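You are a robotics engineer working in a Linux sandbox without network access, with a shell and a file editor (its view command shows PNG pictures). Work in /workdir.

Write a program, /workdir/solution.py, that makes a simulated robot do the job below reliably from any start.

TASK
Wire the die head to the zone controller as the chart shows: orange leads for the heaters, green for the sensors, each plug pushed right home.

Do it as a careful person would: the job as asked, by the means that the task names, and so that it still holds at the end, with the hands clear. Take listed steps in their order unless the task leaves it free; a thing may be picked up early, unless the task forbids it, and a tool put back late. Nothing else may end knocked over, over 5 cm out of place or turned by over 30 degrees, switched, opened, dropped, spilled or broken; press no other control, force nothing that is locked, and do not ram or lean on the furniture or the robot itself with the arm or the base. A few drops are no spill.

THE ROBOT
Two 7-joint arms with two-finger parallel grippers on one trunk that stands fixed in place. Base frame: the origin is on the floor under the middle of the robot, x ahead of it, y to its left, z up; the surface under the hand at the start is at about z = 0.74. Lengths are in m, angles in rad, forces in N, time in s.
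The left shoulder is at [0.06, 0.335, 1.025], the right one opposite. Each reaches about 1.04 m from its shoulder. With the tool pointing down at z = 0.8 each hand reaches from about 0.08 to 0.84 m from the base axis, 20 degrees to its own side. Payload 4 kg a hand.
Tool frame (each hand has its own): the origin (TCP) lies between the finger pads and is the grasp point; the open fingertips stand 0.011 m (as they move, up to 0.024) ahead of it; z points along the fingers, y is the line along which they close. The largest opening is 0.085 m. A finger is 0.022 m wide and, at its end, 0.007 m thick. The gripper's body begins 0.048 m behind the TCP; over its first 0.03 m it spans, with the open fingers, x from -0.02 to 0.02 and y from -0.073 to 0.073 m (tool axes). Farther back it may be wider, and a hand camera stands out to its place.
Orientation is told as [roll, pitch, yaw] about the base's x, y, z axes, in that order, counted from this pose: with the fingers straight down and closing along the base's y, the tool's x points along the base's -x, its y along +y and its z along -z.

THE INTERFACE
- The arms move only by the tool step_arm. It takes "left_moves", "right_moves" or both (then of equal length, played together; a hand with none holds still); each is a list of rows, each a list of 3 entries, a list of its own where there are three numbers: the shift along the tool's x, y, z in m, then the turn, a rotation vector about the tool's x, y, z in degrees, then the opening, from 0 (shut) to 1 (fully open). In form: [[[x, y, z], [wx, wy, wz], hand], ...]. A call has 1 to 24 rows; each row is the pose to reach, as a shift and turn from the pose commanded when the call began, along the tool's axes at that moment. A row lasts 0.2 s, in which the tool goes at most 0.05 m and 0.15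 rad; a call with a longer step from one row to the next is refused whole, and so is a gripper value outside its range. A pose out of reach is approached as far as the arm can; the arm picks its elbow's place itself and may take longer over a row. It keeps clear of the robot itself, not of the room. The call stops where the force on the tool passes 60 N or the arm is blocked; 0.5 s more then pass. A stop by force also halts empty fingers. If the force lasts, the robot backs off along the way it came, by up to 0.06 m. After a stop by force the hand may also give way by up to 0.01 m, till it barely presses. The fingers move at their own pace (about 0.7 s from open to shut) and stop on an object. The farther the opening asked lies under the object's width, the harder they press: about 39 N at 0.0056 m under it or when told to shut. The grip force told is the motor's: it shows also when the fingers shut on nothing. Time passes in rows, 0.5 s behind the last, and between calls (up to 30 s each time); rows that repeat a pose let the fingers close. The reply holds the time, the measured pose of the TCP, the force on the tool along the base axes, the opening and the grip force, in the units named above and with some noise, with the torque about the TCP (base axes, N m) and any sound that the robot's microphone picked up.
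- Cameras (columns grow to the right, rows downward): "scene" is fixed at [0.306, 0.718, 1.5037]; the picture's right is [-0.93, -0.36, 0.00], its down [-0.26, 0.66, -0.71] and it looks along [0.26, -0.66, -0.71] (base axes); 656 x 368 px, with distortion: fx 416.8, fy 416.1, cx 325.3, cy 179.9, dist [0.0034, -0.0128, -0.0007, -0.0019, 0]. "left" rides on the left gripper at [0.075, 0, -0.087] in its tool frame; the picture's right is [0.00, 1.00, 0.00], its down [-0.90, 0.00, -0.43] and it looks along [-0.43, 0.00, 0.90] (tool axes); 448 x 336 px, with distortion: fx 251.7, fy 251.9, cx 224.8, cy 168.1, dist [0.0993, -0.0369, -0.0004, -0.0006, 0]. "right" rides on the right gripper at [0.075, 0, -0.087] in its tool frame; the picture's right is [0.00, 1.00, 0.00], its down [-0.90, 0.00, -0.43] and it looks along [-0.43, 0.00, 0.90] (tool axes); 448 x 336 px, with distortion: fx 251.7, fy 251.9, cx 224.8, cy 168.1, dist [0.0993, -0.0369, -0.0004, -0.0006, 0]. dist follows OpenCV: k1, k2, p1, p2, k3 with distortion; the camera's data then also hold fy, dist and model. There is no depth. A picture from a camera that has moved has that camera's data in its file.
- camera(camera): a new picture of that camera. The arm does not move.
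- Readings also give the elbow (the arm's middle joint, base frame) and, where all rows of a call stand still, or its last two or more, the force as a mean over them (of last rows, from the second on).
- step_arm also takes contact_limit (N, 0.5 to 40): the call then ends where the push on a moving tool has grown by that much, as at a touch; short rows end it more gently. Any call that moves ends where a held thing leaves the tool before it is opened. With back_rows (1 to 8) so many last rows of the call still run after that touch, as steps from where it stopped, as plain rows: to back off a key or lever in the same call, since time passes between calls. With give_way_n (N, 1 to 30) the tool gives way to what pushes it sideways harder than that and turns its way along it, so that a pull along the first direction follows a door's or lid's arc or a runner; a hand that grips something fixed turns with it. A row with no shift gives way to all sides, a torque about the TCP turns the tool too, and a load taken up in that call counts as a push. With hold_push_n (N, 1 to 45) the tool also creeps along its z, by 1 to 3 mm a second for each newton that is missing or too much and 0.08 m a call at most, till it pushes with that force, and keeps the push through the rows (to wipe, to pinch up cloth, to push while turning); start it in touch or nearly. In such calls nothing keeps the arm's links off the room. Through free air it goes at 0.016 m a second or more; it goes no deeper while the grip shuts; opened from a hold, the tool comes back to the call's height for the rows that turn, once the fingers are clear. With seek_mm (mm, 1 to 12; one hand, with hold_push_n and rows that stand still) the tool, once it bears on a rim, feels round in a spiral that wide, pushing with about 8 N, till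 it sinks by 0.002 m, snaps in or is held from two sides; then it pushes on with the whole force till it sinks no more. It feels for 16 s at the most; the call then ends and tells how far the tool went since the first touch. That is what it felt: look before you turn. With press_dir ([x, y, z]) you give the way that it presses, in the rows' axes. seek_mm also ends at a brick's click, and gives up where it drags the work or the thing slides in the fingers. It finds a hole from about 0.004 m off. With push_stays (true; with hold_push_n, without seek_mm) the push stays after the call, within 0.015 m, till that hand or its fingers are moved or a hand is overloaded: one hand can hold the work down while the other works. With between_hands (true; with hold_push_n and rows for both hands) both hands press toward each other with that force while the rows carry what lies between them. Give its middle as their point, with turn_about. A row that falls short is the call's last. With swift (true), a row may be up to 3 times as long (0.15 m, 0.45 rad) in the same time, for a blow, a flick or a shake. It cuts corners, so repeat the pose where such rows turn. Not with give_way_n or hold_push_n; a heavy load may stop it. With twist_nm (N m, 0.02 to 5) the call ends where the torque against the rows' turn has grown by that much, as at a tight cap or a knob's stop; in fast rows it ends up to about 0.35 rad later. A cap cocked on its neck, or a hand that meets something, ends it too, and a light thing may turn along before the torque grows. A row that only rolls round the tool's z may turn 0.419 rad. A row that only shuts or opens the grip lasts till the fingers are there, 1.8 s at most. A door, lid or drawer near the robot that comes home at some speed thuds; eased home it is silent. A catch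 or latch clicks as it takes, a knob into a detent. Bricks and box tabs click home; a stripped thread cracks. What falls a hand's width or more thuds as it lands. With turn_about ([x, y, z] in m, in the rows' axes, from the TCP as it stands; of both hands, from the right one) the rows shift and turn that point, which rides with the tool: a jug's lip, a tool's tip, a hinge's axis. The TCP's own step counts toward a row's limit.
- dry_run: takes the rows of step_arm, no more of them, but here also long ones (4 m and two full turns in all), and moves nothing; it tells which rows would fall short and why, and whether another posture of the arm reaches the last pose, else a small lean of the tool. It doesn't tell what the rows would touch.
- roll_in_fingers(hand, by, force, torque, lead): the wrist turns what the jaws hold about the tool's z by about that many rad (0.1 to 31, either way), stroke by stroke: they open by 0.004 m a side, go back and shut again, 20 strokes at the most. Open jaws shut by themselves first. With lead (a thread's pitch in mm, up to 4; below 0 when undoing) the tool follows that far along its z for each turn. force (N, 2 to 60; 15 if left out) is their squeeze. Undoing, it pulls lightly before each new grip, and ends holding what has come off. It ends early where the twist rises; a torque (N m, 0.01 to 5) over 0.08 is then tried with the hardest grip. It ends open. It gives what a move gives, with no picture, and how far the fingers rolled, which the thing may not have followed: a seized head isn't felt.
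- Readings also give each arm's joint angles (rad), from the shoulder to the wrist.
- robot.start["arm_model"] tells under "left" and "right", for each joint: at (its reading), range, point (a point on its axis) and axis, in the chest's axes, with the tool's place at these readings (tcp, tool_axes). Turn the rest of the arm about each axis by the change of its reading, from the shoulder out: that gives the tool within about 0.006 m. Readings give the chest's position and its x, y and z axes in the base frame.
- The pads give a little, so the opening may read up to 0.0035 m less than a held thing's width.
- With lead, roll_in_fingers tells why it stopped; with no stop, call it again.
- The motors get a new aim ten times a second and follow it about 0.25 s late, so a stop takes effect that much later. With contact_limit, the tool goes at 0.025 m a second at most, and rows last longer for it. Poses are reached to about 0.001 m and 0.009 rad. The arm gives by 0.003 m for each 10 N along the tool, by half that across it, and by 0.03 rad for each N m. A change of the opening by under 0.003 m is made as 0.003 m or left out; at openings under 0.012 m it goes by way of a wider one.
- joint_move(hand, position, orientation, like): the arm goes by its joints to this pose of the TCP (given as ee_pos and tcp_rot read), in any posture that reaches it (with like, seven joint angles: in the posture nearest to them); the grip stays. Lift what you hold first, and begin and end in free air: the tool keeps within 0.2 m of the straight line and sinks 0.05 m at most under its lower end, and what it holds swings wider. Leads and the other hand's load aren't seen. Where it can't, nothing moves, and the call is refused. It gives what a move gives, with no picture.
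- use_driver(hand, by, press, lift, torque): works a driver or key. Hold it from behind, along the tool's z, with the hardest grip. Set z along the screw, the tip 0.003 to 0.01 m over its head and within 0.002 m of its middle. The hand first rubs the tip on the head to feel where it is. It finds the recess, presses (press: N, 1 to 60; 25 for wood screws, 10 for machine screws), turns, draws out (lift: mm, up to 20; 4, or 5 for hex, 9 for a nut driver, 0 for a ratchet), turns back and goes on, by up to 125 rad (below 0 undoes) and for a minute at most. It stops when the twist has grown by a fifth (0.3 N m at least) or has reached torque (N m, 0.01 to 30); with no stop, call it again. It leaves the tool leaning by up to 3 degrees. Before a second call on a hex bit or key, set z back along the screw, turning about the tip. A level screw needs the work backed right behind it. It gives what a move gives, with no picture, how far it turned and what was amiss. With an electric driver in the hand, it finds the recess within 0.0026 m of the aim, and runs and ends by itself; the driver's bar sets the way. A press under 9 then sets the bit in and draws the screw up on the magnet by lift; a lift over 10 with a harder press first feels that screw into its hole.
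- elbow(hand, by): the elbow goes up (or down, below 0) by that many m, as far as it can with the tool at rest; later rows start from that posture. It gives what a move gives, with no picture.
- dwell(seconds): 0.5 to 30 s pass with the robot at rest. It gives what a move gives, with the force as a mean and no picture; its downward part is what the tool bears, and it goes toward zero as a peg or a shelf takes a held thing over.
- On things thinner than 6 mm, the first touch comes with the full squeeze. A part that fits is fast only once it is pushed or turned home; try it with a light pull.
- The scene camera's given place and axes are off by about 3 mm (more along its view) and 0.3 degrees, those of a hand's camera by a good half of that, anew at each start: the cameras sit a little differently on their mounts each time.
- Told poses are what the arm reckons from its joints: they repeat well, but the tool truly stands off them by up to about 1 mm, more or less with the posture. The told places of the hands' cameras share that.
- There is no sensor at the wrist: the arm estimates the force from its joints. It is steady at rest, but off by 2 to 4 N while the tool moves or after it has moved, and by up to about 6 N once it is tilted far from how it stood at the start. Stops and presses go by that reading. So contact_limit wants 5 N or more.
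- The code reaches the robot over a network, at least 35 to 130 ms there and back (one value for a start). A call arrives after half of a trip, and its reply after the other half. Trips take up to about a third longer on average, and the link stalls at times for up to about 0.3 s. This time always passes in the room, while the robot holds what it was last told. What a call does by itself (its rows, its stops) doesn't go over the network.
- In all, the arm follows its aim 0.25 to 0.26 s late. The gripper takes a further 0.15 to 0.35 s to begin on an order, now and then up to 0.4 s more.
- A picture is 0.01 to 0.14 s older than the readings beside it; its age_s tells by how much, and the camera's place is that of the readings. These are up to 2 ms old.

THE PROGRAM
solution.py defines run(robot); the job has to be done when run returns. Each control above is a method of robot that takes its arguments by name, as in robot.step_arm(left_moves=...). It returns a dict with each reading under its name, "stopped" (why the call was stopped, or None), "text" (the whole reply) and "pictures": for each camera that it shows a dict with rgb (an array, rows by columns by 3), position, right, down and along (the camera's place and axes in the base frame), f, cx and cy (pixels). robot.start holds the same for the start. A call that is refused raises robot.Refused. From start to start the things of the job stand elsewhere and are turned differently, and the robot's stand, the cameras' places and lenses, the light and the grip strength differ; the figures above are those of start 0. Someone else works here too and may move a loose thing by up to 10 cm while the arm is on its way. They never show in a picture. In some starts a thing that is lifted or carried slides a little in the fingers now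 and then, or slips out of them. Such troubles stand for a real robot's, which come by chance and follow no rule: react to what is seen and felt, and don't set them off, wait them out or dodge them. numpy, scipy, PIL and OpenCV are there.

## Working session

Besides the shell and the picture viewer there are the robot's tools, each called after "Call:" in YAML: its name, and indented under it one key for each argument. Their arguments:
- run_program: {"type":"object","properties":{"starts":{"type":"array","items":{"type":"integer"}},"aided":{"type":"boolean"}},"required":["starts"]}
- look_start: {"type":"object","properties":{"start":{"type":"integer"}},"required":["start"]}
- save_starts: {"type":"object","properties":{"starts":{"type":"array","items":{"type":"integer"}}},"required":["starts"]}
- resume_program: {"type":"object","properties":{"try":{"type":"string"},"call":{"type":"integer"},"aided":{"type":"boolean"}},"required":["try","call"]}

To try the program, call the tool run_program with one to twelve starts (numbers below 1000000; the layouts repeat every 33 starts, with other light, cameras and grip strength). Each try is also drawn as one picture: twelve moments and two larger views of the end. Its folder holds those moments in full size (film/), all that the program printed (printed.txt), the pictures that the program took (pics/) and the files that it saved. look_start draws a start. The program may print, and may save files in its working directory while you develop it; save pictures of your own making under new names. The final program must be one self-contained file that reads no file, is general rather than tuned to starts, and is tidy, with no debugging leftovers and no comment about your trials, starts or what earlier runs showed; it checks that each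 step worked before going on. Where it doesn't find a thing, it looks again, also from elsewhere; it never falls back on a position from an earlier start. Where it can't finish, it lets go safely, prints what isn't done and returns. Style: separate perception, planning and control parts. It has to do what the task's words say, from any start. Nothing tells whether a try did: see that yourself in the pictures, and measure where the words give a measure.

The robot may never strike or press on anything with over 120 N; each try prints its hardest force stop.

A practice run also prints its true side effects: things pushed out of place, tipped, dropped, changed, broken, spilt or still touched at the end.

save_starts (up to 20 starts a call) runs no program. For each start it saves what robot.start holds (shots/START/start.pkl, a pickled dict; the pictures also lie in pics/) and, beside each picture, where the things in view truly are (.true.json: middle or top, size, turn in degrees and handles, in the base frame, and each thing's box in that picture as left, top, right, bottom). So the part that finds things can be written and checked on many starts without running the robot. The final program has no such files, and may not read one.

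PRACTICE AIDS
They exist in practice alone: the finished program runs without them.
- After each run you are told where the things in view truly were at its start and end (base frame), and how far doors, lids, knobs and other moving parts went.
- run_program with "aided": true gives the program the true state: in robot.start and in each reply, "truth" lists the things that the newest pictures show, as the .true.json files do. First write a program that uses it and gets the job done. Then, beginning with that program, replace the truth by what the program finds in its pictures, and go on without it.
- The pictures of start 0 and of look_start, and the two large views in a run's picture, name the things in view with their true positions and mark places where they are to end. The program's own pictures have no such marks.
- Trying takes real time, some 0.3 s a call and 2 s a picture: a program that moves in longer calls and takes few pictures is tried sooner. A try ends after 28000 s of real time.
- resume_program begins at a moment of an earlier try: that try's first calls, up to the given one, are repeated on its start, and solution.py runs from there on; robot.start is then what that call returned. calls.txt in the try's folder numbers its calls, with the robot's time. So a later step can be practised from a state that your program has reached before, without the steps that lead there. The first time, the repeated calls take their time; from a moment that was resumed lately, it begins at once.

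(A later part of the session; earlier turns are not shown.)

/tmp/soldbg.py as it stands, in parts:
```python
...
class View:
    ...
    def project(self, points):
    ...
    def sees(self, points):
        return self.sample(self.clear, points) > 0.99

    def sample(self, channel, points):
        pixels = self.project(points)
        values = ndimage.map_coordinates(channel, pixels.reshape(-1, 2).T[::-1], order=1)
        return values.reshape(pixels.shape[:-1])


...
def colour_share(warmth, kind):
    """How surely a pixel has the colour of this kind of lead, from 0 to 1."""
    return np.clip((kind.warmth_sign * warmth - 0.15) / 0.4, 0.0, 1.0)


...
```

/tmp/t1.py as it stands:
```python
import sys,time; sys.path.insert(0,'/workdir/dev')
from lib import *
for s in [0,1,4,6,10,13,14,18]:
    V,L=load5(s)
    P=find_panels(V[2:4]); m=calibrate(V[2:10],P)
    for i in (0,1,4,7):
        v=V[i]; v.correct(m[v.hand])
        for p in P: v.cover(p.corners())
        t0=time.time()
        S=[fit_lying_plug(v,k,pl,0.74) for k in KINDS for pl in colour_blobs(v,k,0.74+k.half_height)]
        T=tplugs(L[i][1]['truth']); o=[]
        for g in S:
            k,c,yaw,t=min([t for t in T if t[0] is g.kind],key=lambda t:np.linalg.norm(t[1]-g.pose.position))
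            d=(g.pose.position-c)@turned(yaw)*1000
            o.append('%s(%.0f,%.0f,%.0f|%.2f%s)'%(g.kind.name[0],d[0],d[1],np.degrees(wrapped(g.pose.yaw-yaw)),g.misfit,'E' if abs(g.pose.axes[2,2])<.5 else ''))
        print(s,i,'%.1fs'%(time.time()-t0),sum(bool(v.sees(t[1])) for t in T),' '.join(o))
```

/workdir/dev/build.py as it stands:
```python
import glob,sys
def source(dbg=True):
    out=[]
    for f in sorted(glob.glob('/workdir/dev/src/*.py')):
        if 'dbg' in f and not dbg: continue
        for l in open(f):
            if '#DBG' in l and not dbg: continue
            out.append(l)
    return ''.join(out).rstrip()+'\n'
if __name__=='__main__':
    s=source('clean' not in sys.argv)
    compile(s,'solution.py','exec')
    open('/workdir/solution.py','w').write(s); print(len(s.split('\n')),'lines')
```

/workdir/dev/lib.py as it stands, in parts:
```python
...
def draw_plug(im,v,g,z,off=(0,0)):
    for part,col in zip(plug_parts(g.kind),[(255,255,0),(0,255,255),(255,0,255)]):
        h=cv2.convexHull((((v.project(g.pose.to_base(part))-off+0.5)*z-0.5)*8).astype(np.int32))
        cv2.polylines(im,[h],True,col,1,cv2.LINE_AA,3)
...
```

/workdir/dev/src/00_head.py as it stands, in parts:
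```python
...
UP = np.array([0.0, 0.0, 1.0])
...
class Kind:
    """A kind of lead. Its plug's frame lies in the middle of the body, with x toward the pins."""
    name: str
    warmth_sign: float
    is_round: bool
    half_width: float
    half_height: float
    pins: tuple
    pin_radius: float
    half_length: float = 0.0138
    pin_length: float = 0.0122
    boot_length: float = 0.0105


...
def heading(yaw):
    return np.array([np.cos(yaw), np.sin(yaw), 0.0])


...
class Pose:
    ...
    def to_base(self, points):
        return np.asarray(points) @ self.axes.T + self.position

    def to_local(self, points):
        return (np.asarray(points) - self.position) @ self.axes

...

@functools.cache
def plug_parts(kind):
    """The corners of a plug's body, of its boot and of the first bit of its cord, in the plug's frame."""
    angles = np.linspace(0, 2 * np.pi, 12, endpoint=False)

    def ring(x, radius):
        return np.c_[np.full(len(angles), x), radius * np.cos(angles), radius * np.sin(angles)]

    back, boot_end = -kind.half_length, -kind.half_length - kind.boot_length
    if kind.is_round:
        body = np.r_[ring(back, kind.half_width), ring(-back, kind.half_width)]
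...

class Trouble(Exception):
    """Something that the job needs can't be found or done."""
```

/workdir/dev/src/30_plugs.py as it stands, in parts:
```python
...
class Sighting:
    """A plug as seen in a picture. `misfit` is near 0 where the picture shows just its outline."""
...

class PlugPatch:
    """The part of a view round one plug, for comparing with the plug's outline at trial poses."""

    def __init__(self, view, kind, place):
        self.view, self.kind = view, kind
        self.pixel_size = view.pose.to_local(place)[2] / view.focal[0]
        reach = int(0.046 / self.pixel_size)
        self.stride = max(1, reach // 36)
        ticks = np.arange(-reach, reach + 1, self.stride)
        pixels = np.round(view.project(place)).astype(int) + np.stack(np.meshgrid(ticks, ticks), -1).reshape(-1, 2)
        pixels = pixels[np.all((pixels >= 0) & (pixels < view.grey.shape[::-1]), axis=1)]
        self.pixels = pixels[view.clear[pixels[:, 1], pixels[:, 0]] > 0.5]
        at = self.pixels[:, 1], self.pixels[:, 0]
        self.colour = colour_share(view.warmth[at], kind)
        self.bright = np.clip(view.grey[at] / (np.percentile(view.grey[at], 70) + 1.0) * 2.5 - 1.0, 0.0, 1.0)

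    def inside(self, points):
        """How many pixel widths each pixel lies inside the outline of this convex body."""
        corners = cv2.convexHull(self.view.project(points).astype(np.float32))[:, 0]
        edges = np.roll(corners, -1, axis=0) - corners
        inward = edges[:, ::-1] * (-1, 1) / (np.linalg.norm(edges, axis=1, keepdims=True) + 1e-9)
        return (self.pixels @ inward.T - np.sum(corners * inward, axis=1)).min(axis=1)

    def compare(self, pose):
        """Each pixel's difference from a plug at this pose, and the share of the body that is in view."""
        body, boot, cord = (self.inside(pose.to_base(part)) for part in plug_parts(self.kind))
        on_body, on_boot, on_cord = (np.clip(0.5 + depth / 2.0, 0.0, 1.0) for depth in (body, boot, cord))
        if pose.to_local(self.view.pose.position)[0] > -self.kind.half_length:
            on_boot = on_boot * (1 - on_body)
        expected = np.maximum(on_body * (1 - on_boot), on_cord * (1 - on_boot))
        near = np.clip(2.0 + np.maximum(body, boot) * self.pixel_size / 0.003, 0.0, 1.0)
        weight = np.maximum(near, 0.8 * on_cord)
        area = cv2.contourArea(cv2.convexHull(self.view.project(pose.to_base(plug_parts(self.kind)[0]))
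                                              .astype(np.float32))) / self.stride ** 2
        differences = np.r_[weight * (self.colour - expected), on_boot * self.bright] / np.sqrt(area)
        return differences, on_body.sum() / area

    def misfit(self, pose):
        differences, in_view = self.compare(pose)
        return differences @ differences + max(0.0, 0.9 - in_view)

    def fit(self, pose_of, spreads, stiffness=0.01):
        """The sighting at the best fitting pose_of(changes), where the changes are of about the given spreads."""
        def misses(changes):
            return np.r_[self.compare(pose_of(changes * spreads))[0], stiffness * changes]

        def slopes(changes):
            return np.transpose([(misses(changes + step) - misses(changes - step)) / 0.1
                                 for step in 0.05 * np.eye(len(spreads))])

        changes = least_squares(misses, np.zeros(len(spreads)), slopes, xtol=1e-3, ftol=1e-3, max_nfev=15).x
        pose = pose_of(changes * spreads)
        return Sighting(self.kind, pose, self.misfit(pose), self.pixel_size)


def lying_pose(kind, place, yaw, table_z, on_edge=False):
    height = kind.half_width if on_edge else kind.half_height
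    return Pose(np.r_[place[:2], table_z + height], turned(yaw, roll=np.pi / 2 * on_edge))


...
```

View /workdir/v/a.png

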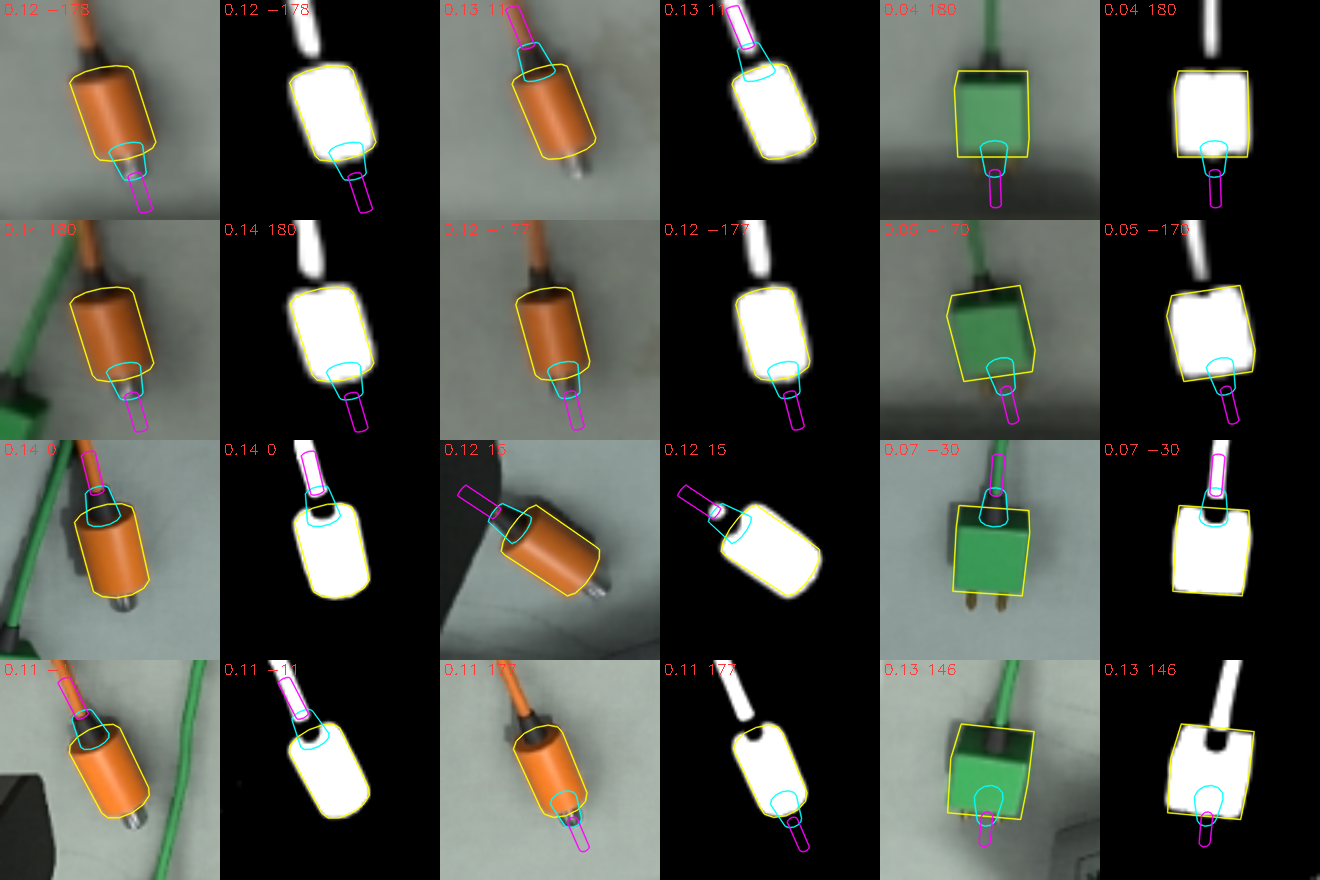

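```bash
cd /workdir; python3 - <<'E'
s=open('/workdir/dev/src/30_plugs.py').read()
a=s.index('class PlugPatch:'); b=s.index('def lying_pose')
s=s[:a]+'''class PlugPatch:
    """The part of a view round one plug, for comparing with the plug's outline at trial poses."""

    def __init__(self, view, kind, place):
        self.view, self.kind = view, kind
        self.pixel_size = view.pose.to_local(place)[2] / view.focal[0]
        reach = int(0.034 / self.pixel_size)
        self.stride = max(1, reach // 22)
        ticks = np.arange(-reach, reach + 1, self.stride)
        pixels = np.round(view.project(place)).astype(int) + np.stack(np.meshgrid(ticks, ticks), -1).reshape(-1, 2)
        pixels = pixels[np.all((pixels >= 0) & (pixels < view.grey.shape[::-1]), axis=1)]
        self.pixels = pixels[view.clear[pixels[:, 1], pixels[:, 0]] > 0.5]
        at = self.pixels[:, 1], self.pixels[:, 0]
        self.colour = colour_share(view.warmth[at], kind)
        self.brightness = np.percentile(np.r_[view.grey[at], 0], 70) + 1.0

    def outline_misses(self, pose):
        """Each pixel's difference from a plug's body at this pose, and the share of the body that is in view."""
        corners = cv2.convexHull(self.view.project(pose.to_base(plug_body(self.kind))).astype(np.float32))[:, 0]
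        edges = np.roll(corners, -1, axis=0) - corners
        inward = edges[:, ::-1] * (-1, 1) / (np.linalg.norm(edges, axis=1, keepdims=True) + 1e-9)
        depth = (self.pixels @ inward.T - np.sum(corners * inward, axis=1)).min(axis=1)
        on_body = np.clip(0.7 + depth / (1.0 + self.stride), 0.0, 1.0)
        near = np.clip(2.0 + depth * self.pixel_size / 0.003, 0.0, 1.0)
        area = cv2.contourArea(corners) / self.stride ** 2
        return near * (self.colour - on_body) / np.sqrt(area), on_body.sum() / area

    def tail_misfit(self, pose):
        """From 0 to 1, how little the view shows of a black boot behind the plug and of a cord that leaves it."""
        view, kind = self.view, self.kind
        boot = pose.to_base(np.outer(kind.half_length + np.array([0.003, 0.005, 0.007]), [-1, 0, 0])) + 0.002 * UP
        cord = pose.to_base([-kind.tail_length, 0, 0]) - np.array(
            [np.outer(np.linspace(0.004, 0.022, 7), heading(pose.yaw + bend)) for bend in np.linspace(-0.4, 0.4, 9)])
        pale = np.clip(2.5 * view.sample(view.grey, boot) / self.brightness - 1.0, 0.0, 1.0)
        bare = 1.0 - colour_share(view.sample(view.warmth, cord), kind)
        return (np.where(view.sees(boot), pale, 0.5).mean() + np.where(view.sees(cord), bare, 0.5).mean(1).min()) / 2

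    def misfit(self, pose):
        misses, in_view = self.outline_misses(pose)
        return misses @ misses + max(0.0, 0.9 - in_view) + 0.4 * self.tail_misfit(pose)

    def fit(self, pose_of, spreads, stiffness=0.01):
        """The sighting at the best fitting pose_of(changes), where the changes are of about the given spreads."""
        def misses(changes):
            return np.r_[self.outline_misses(pose_of(changes * spreads))[0], stiffness * changes]

        def slopes(changes):
            return np.transpose([(misses(changes + step) - misses(changes - step)) / 0.1
                                 for step in 0.05 * np.eye(len(spreads))])

        changes = least_squares(misses, np.zeros(len(spreads)), slopes, xtol=1e-2, ftol=1e-2, max_nfev=12).x
        pose = pose_of(changes * spreads)
        return Sighting(self.kind, pose, self.misfit(pose), self.pixel_size)


'''+s[b:]
open('/workdir/dev/src/30_plugs.py','w').write(s)
s=open('/workdir/dev/src/00_head.py').read()
a=s.index('@functools.cache'); b=s.index('class Trouble')
s=s[:a]+'''@functools.cache
def plug_body(kind):
    """The corners of a plug's body, in the plug's frame."""
    angles = np.linspace(0, 2 * np.pi, 12, endpoint=False)
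    rim = np.c_[np.cos(angles), np.sin(angles)] if kind.is_round else list(itertools.product((-1, 1), repeat=2))
    corners = np.array([(x, y, z) for x in (-1, 1) for y, z in rim])
    return corners * (kind.half_length, kind.half_width, kind.half_height)


'''+s[b:]
s=s.replace("    boot_length: float = 0.0105\n","    tail_length: float = 0.0243\n")
open('/workdir/dev/src/00_head.py','w').write(s)
s=open('/workdir/dev/lib.py').read()
s=s.replace("zip(plug_parts(g.kind),","zip([plug_body(g.kind),np.array([[-0.0138,0,0],[-0.0243,0,0]])],")
open('/workdir/dev/lib.py','w').write(s)
s=open('/tmp/t1.py').read()
s=s.replace("0.74+k.half_height)]","0.74+k.half_height) if pl[0]<P[0].pose.position[0]+0.2]").replace("from lib import *","from lib import *\nDBG['file']='off'")
open('/tmp/t1.py','w').write(s)
E
python3 /tmp/t1.py
```

```text
0 0 0.5s 7 h(-1,4,-2|0.01) h(-1,4,1|0.01) h(-2,0,2|0.03) h(-2,1,1|0.03) h(-258,20,95|0.90) h(-239,-19,142|0.93) s(-2,3,2|0.07) s(-3,3,-0|0.05) s(-2,2,-1|0.05)
0 1 0.6s 7 h(-1,1,2|0.03) h(-1,1,1|0.03) h(-2,1,0|0.02) h(-2,2,-1|0.02) h(-255,-23,77|0.81) h(-259,23,-93|0.85) s(-2,1,-3|0.12) s(139,-234,44|0.08E) s(87,-171,43|0.09) s(-3,0,2|0.09) s(-3,-0,1|0.10)
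0 4 0.5s 5 h(-2,0,2|0.08) h(-1,6,0|0.02) h(-1,5,1|0.02) s(-2,3,3|0.12) s(-2,2,-1|0.12)
0 7 0.6s 4 h(-1,1,1|0.06) h(-2,3,-1|0.02) s(86,-169,43|0.11) s(-2,1,1|0.06) s(-3,1,-1|0.07)
1 0 0.5s 8 h(2,-5,-6|0.44) h(-2,0,-4|0.04) h(1,-1,0|0.03) h(-2,-0,-2|0.03) h(-118,6,-169|0.58) h(-178,10,171|0.58) h(-142,5,-173|0.57) s(-3,3,2|0.04E) s(-2,0,2|0.04) s(-1,-1,-0|0.09) s(-1,-1,0|0.08)
1 1 0.5s 6 h(-1,-2,1|0.05) h(-1,-2,1|0.06) h(0,-3,0|0.04) h(0,-4,1|0.04) h(-115,-4,13|0.49) h(-178,-0,167|0.46) s(-3,10,7|0.62) s(-3,-3,-0|0.05) s(198,-372,22|0.11) s(232,-453,26|0.76)
1 4 0.6s 4 h(-3,-1,-5|0.06) h(-4,-1,-7|0.47) s(-3,-2,-2|0.25) s(-1,-2,1|0.09) s(-1,-3,-1|0.10)
1 7 0.4s 2 h(0,-3,0|0.04) h(0,-2,1|0.06) h(-124,-2,177|0.65) s(199,-371,24|0.13) s(234,-453,-68|0.72)
4 0 0.6s 10 h(-0,1,-3|0.03) h(-1,3,3|0.04) h(-0,2,-3|0.03) h(-1,2,5|0.05) h(1,1,-1|0.02) h(1,1,-1|0.02) h(-39,-5,174|0.73) s(-0,1,1|0.05) s(-0,1,1|0.04) s(-0,2,-0|0.11) s(-0,1,-2|0.07)
4 1 0.4s 5 h(-1,2,3|0.07) h(-1,2,3|0.05) h(-1,2,2|0.06) s(-1,3,-2|0.06) s(-1,2,-1|0.05) s(161,-251,-37|0.06) s(113,-324,-35|0.07)
4 4 0.7s 4 h(0,1,-1|0.03) h(0,1,-1|0.06) s(-1,1,1|0.15) s(-1,1,4|0.06) s(-0,-3,89|0.84)
4 7 0.1s 1 s(-1,2,-0|0.15)
6 0 0.4s 8 h(1,2,-1|0.01) h(2,2,0|0.02) h(2,3,2|0.02) h(2,3,2|0.02) s(-0,-1,105|0.51) s(-0,5,-3|0.05E) s(-0,2,0|0.04) s(-1,3,-0|0.03)
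6 1 0.5s 7 h(-1,2,3|0.04) h(-1,1,2|0.03) h(-0,1,1|0.05) h(-1,1,-1|0.06) s(-2,3,-0|0.45) s(-1,2,-1|0.04) s(-1,2,-1|0.04) s(124,-430,-7|0.06)
6 4 0.5s 2 h(1,2,-0|0.19) h(1,2,1|0.08) h(6,3,20|0.90) s(1,4,70|0.62E)
6 7 0.3s 1 h(5,7,-96|0.74) h(-0,1,2|0.59) h(3,-7,73|0.85)
10 0 0.5s 7 h(-238,-3,-180|0.53) h(-161,199,25|0.55) h(2,-3,-0|0.02) h(3,-3,1|0.02) h(2,-2,0|0.02) h(3,-2,-1|0.02) s(3,-3,-2|0.04) s(4,-2,-2|0.10) s(2,-2,1|0.07) s(5,2,178|0.95E)
10 1 0.5s 8 h(-240,-10,30|0.45) h(2,1,2|0.02) h(2,1,0|0.02) h(3,-2,-1|0.02) h(2,-1,0|0.02) s(1,5,-1|0.65) s(77,-275,49|0.04) s(2,3,-3|0.06) s(12,-218,50|0.04) s(0,2,-3|0.05) s(1,1,-1|0.05)
10 4 0.6s 7 h(3,-5,-3|0.06) h(9,1,3|0.60) h(2,-1,-1|0.11) h(3,-3,3|0.17) s(4,-3,6|0.09) s(6,-4,-6|0.14) s(3,-1,-1|0.12)
10 7 0.4s 4 h(2,0,0|0.07) h(2,-4,-1|0.14) s(2,1,0|0.09) s(2,-1,-1|0.08)
13 0 0.5s 8 h(2,-1,-2|0.06) h(1,-0,-1|0.02) h(1,0,-1|0.02) h(2,1,1|0.04) s(1,0,-1|0.07) s(2,1,0|0.07) s(-0,0,-2|0.10) s(-1,0,2|0.13)
13 1 0.6s 6 h(4,3,18|0.29) h(4,2,3|0.04) h(3,1,3|0.02) h(3,1,0|0.02) h(-36,7,7|0.72) h(-53,6,3|0.76) h(-112,1,-175|0.80) h(-250,-26,69|0.90) s(-2,-1,-1|0.03E) s(-0,3,-1|0.06) s(204,-183,31|0.07) s(248,-259,30|0.07)
13 4 0.9s 6 h(2,0,-1|0.05) h(1,-0,-1|0.03) s(2,-2,2|0.42) s(1,0,-0|0.11) s(1,0,-0|0.08) s(3,2,3|0.17) s(3,2,2|0.17)
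13 7 0.6s 4 h(3,0,-0|0.03) h(3,0,-0|0.05) s(-0,4,-0|0.60) s(1,2,1|0.05) s(207,-183,37|0.22)
14 0 0.6s 7 h(-225,-37,-131|0.58) h(-288,156,-1|0.50) h(2,-0,-0|0.02) h(2,1,1|0.02) h(4,1,-1|0.04) h(0,-1,-0|0.82) s(-2,-1,1|0.06) s(-2,4,1|0.05E) s(1,0,-1|0.13) s(1,0,-0|0.16)
14 1 0.7s 7 h(-222,-54,-12|0.49) h(1,2,5|0.04) h(2,1,2|0.03) h(3,-1,-1|0.07) h(2,0,1|0.03) s(2,5,-5|0.27) s(0,2,2|0.09) s(-88,-174,-32|0.09) s(-44,-104,-30|0.09) s(-0,1,3|0.16) s(-253,46,96|0.82E)
14 4 0.7s 7 h(-9,-4,27|0.62) h(5,2,0|0.11) h(2,1,-2|0.06) s(-1,-4,-89|0.55) s(-1,-1,2|0.12) s(1,1,3|0.12) s(2,1,-3|0.12)
14 7 0.8s 4 h(2,-2,-2|0.07) h(2,0,-1|0.05) s(-89,-175,-30|0.09) s(-0,2,2|0.08) s(-44,-105,-34|0.08) s(-1,1,-0|0.06)
18 0 0.7s 9 h(-293,20,-38|0.58) h(-349,19,-87|0.65) h(-1,-1,-1|0.02) h(0,-1,0|0.04) h(-1,-0,-0|0.03) h(-0,-2,2|0.25) h(0,-2,4|0.04) h(-67,-5,-3|0.86) s(-2,-2,4|0.08) s(-2,-1,1|0.07) s(-1,-1,3|0.10) s(-2,-1,0|0.07)
18 1 0.5s 6 h(-2,-0,0|0.03) h(-1,-1,-0|0.02) h(-1,0,1|0.03) h(-1,-0,1|0.03) h(-40,6,-174|0.79) s(-3,-0,-3|0.07) s(-2,-1,0|0.07) s(48,-272,-28|0.06) s(94,-199,-32|0.05)
18 4 0.8s 6 h(0,0,-4|0.09) h(9,-9,105|0.76) h(-0,1,-1|0.12) s(-2,-0,11|0.26) s(-2,-0,0|0.11) s(-1,0,0|0.10) s(-0,0,8|0.18)
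18 7 0.7s 3 h(-2,0,-1|0.06) h(-2,1,-0|0.06) s(-3,-0,2|0.08) s(93,-198,-29|0.12) s(-3,-5,-172|0.91E)
```

```bash
cd /workdir; ls runs/005_start0 runs/005_start0/pics | head -50; cat runs/005_start0/calls.txt | head -5; df -h /workdir | tail -1; python3 - <<'E'
import pickle,numpy as np
from PIL import Image
L=pickle.load(open('/workdir/runs/005_start0/log.pkl','rb'))
import glob
fs=sorted(glob.glob('/workdir/runs/005_start0/pics/*.png'))
print(L[0][1]['taken'], L[0][1]['text'][:300])
for f in fs[:6]:
    a=np.array(Image.open(f).convert('RGB'))
    print(f,a.shape,a.shape==L[0][1]['pictures']['left']['rgb'].shape and np.abs(a.astype(int)-L[0][1]['pictures']['left']['rgb']).max())
for s in range(20):
    st=pickle.load(open(f'/workdir/shots/{s}/start.pkl','rb'))
    print(s,st['left_ee_pos'],st['right_ee_pos'],np.round(st['left_tcp_rot'],2),np.round(st['left_joint angles'],1))
E
cat solution.py | head -40
```

```text
runs/005_start0:
calls.txt
film
film.png
log.pkl
pics
printed.txt
solution.py

runs/005_start0/pics:
000_left.json
000_left.png
000_right.json
000_right.png
000_scene.json
000_scene.png
002_left.json
002_left.png
003_right.json
003_right.png
005_left.json
005_left.png
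006_right.json
006_right.png
008_left.json
008_left.png
009_right.json
009_right.png
012_left.json
012_left.png
013_right.json
013_right.png
015_left.json
015_left.png
016_right.json
016_right.png
019_left.json
019_left.png
020_right.json
020_right.png
1 1.3 s step_arm
2 1.4 s camera
3 1.6 s camera
4 3.1 s step_arm
5 3.2 s camera
/dev/vda        252G  1.6G   80G   2% /
 taken
/workdir/runs/005_start0/pics/000_left.png (336, 448, 3) 211
/workdir/runs/005_start0/pics/000_right.png (336, 448, 3) 216
/workdir/runs/005_start0/pics/000_scene.png (368, 656, 3) False
/workdir/runs/005_start0/pics/002_left.png (336, 448, 3) 0
/workdir/runs/005_start0/pics/003_right.png (336, 448, 3) 212
/workdir/runs/005_start0/pics/005_left.png (336, 448, 3) 205
0 [0.4264, 0.1728, 1.1315] [0.4332, -0.1535, 1.0685] [0. 0. 0.] [ 0.   0.2 -0.5  1.3  0.1  1.6  2.6]
1 [0.4845, 0.2467, 1.0633] [0.4461, -0.1117, 1.0801] [ 0. -0. -0.] [-0.1  0.3 -0.4  1.4  0.1  1.4  2.8]
2 [0.4879, 0.2397, 1.0437] [0.4161, -0.1954, 1.1253] [0. 0. 0.] [-0.5  0.6 -1.2  1.5  0.5  1.5  2.5]
3 [0.4075, 0.2125, 1.1083] [0.5031, -0.2055, 1.0506] [0. 0. 0.] [-0.2  0.2 -0.7  1.5  0.1  1.5  2.7]
4 [0.4851, 0.4154, 1.0864] [0.3748, -0.0309, 1.0593] [0. 0. 0.] [ 0.5  0.4  1.1  1.4 -0.4  1.5 -2.6]
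5 [0.4478, 0.1061, 1.0887] [0.3954, -0.2349, 1.1055] [-0. -0. -0.] [ 0.2  0.4 -0.4  1.3  0.1  1.5  2.5]
6 [0.4257, 0.1731, 1.1136] [0.4977, -0.2185, 1.0555] [0. 0. 0.] [-0.1  0.3 -0.6  1.4  0.1  1.5  2.6]
7 [0.3995, 0.2277, 1.1126] [0.437, -0.1441, 1.0631] [0. 0. 0.] [ 0.1  0.1 -0.2  1.5  0.   1.5  2.8]
8 [0.4466, 0.1086, 1.0786] [0.382, -0.2576, 1.1324] [0. 0. 0.] [ 0.2  0.4 -0.4  1.4  0.2  1.5  2.5]
9 [0.477, 0.2602, 1.0641] [0.4348, -0.1512, 1.1196] [0. 0. 0.] [-0.1  0.3 -0.4  1.5  0.1  1.4  2.9]
10 [0.4318, 0.1573, 1.1132] [0.3548, -0.1227, 1.1475] [ 0.  0. -0.] [ 0.1  0.3 -0.4  1.4  0.1  1.5  2.6]
11 [0.4853, 0.2451, 1.0544] [0.4423, -0.1252, 1.0772] [ 0. -0.  0.] [-0.1  0.3 -0.4  1.5  0.1  1.4  2.8]
12 [0.4306, 0.162, 1.1203] [0.4359, -0.1467, 1.118] [ 0.  0. -0.] [ 0.1  0.3 -0.4  1.4  0.1  1.6  2.6]
13 [0.3793, 0.2596, 1.1228] [0.4431, -0.1221, 1.1287] [0. 0. 0.] [ 2.3 -0.7  1.1  1.6  0.6  1.8  2.1]
14 [0.478, 0.2604, 1.0733] [0.4342, -0.1505, 1.0941] [ 0. -0.  0.] [ 2.4 -0.6  1.6  1.5  0.6  1.6  2.4]
15 [0.4243, 0.1769, 1.1484] [0.4393, -0.1371, 1.0546] [0. 0. 0.] [ 0.   0.2 -0.5  1.3  0.1  1.6  2.6]
16 [0.4693, 0.2742, 1.087] [0.4349, -0.1491, 1.1308] [-0.  0.  0.] [-0.5  0.3 -0.8  1.4  0.3  1.5  2.8]
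17 [0.4876, 0.24, 1.0664] [0.4818, -0.25, 1.0747] [0. 0. 0.] [-0.1  0.3 -0.4  1.4  0.1  1.4  2.8]
18 [0.4421, 0.3167, 1.1222] [0.4411, -0.1279, 1.1364] [-0.  0.  0.] [-0.8  0.4 -1.4  1.4  0.4  1.6  2.7]
19 [0.4295, 0.1647, 1.1375] [0.4315, -0.1583, 1.1136] [0. 0. 0.] [ 0.1  0.2 -0.4  1.3  0.1  1.6  2.6]
import numpy as np, pickle, time, os
from scipy.spatial.transform import Rotation as Rot
np.set_printoptions(precision=4,suppress=True,linewidth=200)
R0=np.diag([-1.,1,-1])
def ori(yaw=0,lean=0,roll=0):
    return Rot.from_euler('xyz',[roll,-lean,yaw],degrees=True).as_matrix()@R0
class Bot:
    def __init__(s,robot):
        s.r=robot; s.last=robot.start; s.open={'left':1.0,'right':1.0}; s.log=[]
    def pose(s,h):
        return np.array(s.last[h+'_ee_pos']),Rot.from_euler('xyz',s.last[h+'_tcp_rot']).as_matrix()@R0
    def rows(s,h,p,R,o,n=None,step=0.04):
        p0,Rr=s.pose(h)
        d=Rr.T@(np.array(p)-p0); w=Rot.from_matrix(Rr.T@R).as_rotvec()
        if n is None: n=int(max(1,np.ceil(np.linalg.norm(d)/step),np.ceil(np.linalg.norm(w)/0.13)))
        return [[(d*k/n).tolist(),np.degrees(w*k/n).tolist(),o] for k in range(1,n+1)]
    def go(s,h,p,R,o=None,step=0.04,**kw):
        if o is not None: s.open[h]=o
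        rows=s.rows(h,p,R,s.open[h],step=step)
        while len(rows)>24:
            s.last=s.r.step_arm(**{h+'_moves':rows[:24]},**kw)
            rows=s.rows(h,p,R,s.open[h],step=step)
        s.last=s.r.step_arm(**{h+'_moves':rows},**kw)
        p1,R1=s.pose(h)
        print('go',h,'t',s.last['t'],'err',p1-p,np.degrees(Rot.from_matrix(R1@R.T).as_rotvec()),'F',s.last[h+'_force'],'w',s.last[h+'_width'],s.last['stopped'],list(s.last.get('pictures',{})))
        return s.last
    def pic(s,c):
        r=s.r.camera(camera=c)
        s.log.append((c,r))
        return r
F=None
def mv(b,h,p,yaw,lean,o=None):
    t=b.last['t']; R=ori(yaw,lean)
    if o is not None: b.open[h]=o
    for k in range(3):
        rows=b.rows(h,p,R,b.open[h])
        b.last=b.r.step_arm(**{h+'_moves':rows[:24]})
        if len(rows)<=24: break
    p1,R1=b.pose(h)
    print(h,p,yaw,'dt %.1f'%(b.last['t']-t),len(rows),'err',np.round((p1-p)*1000,1),np.round(np.degrees(Rot.from_matrix(R1@R.T).magnitude()),1),b.last[h+'_joint angles'],b.last[h+'_force'],b.last['stopped'],file=F)
```

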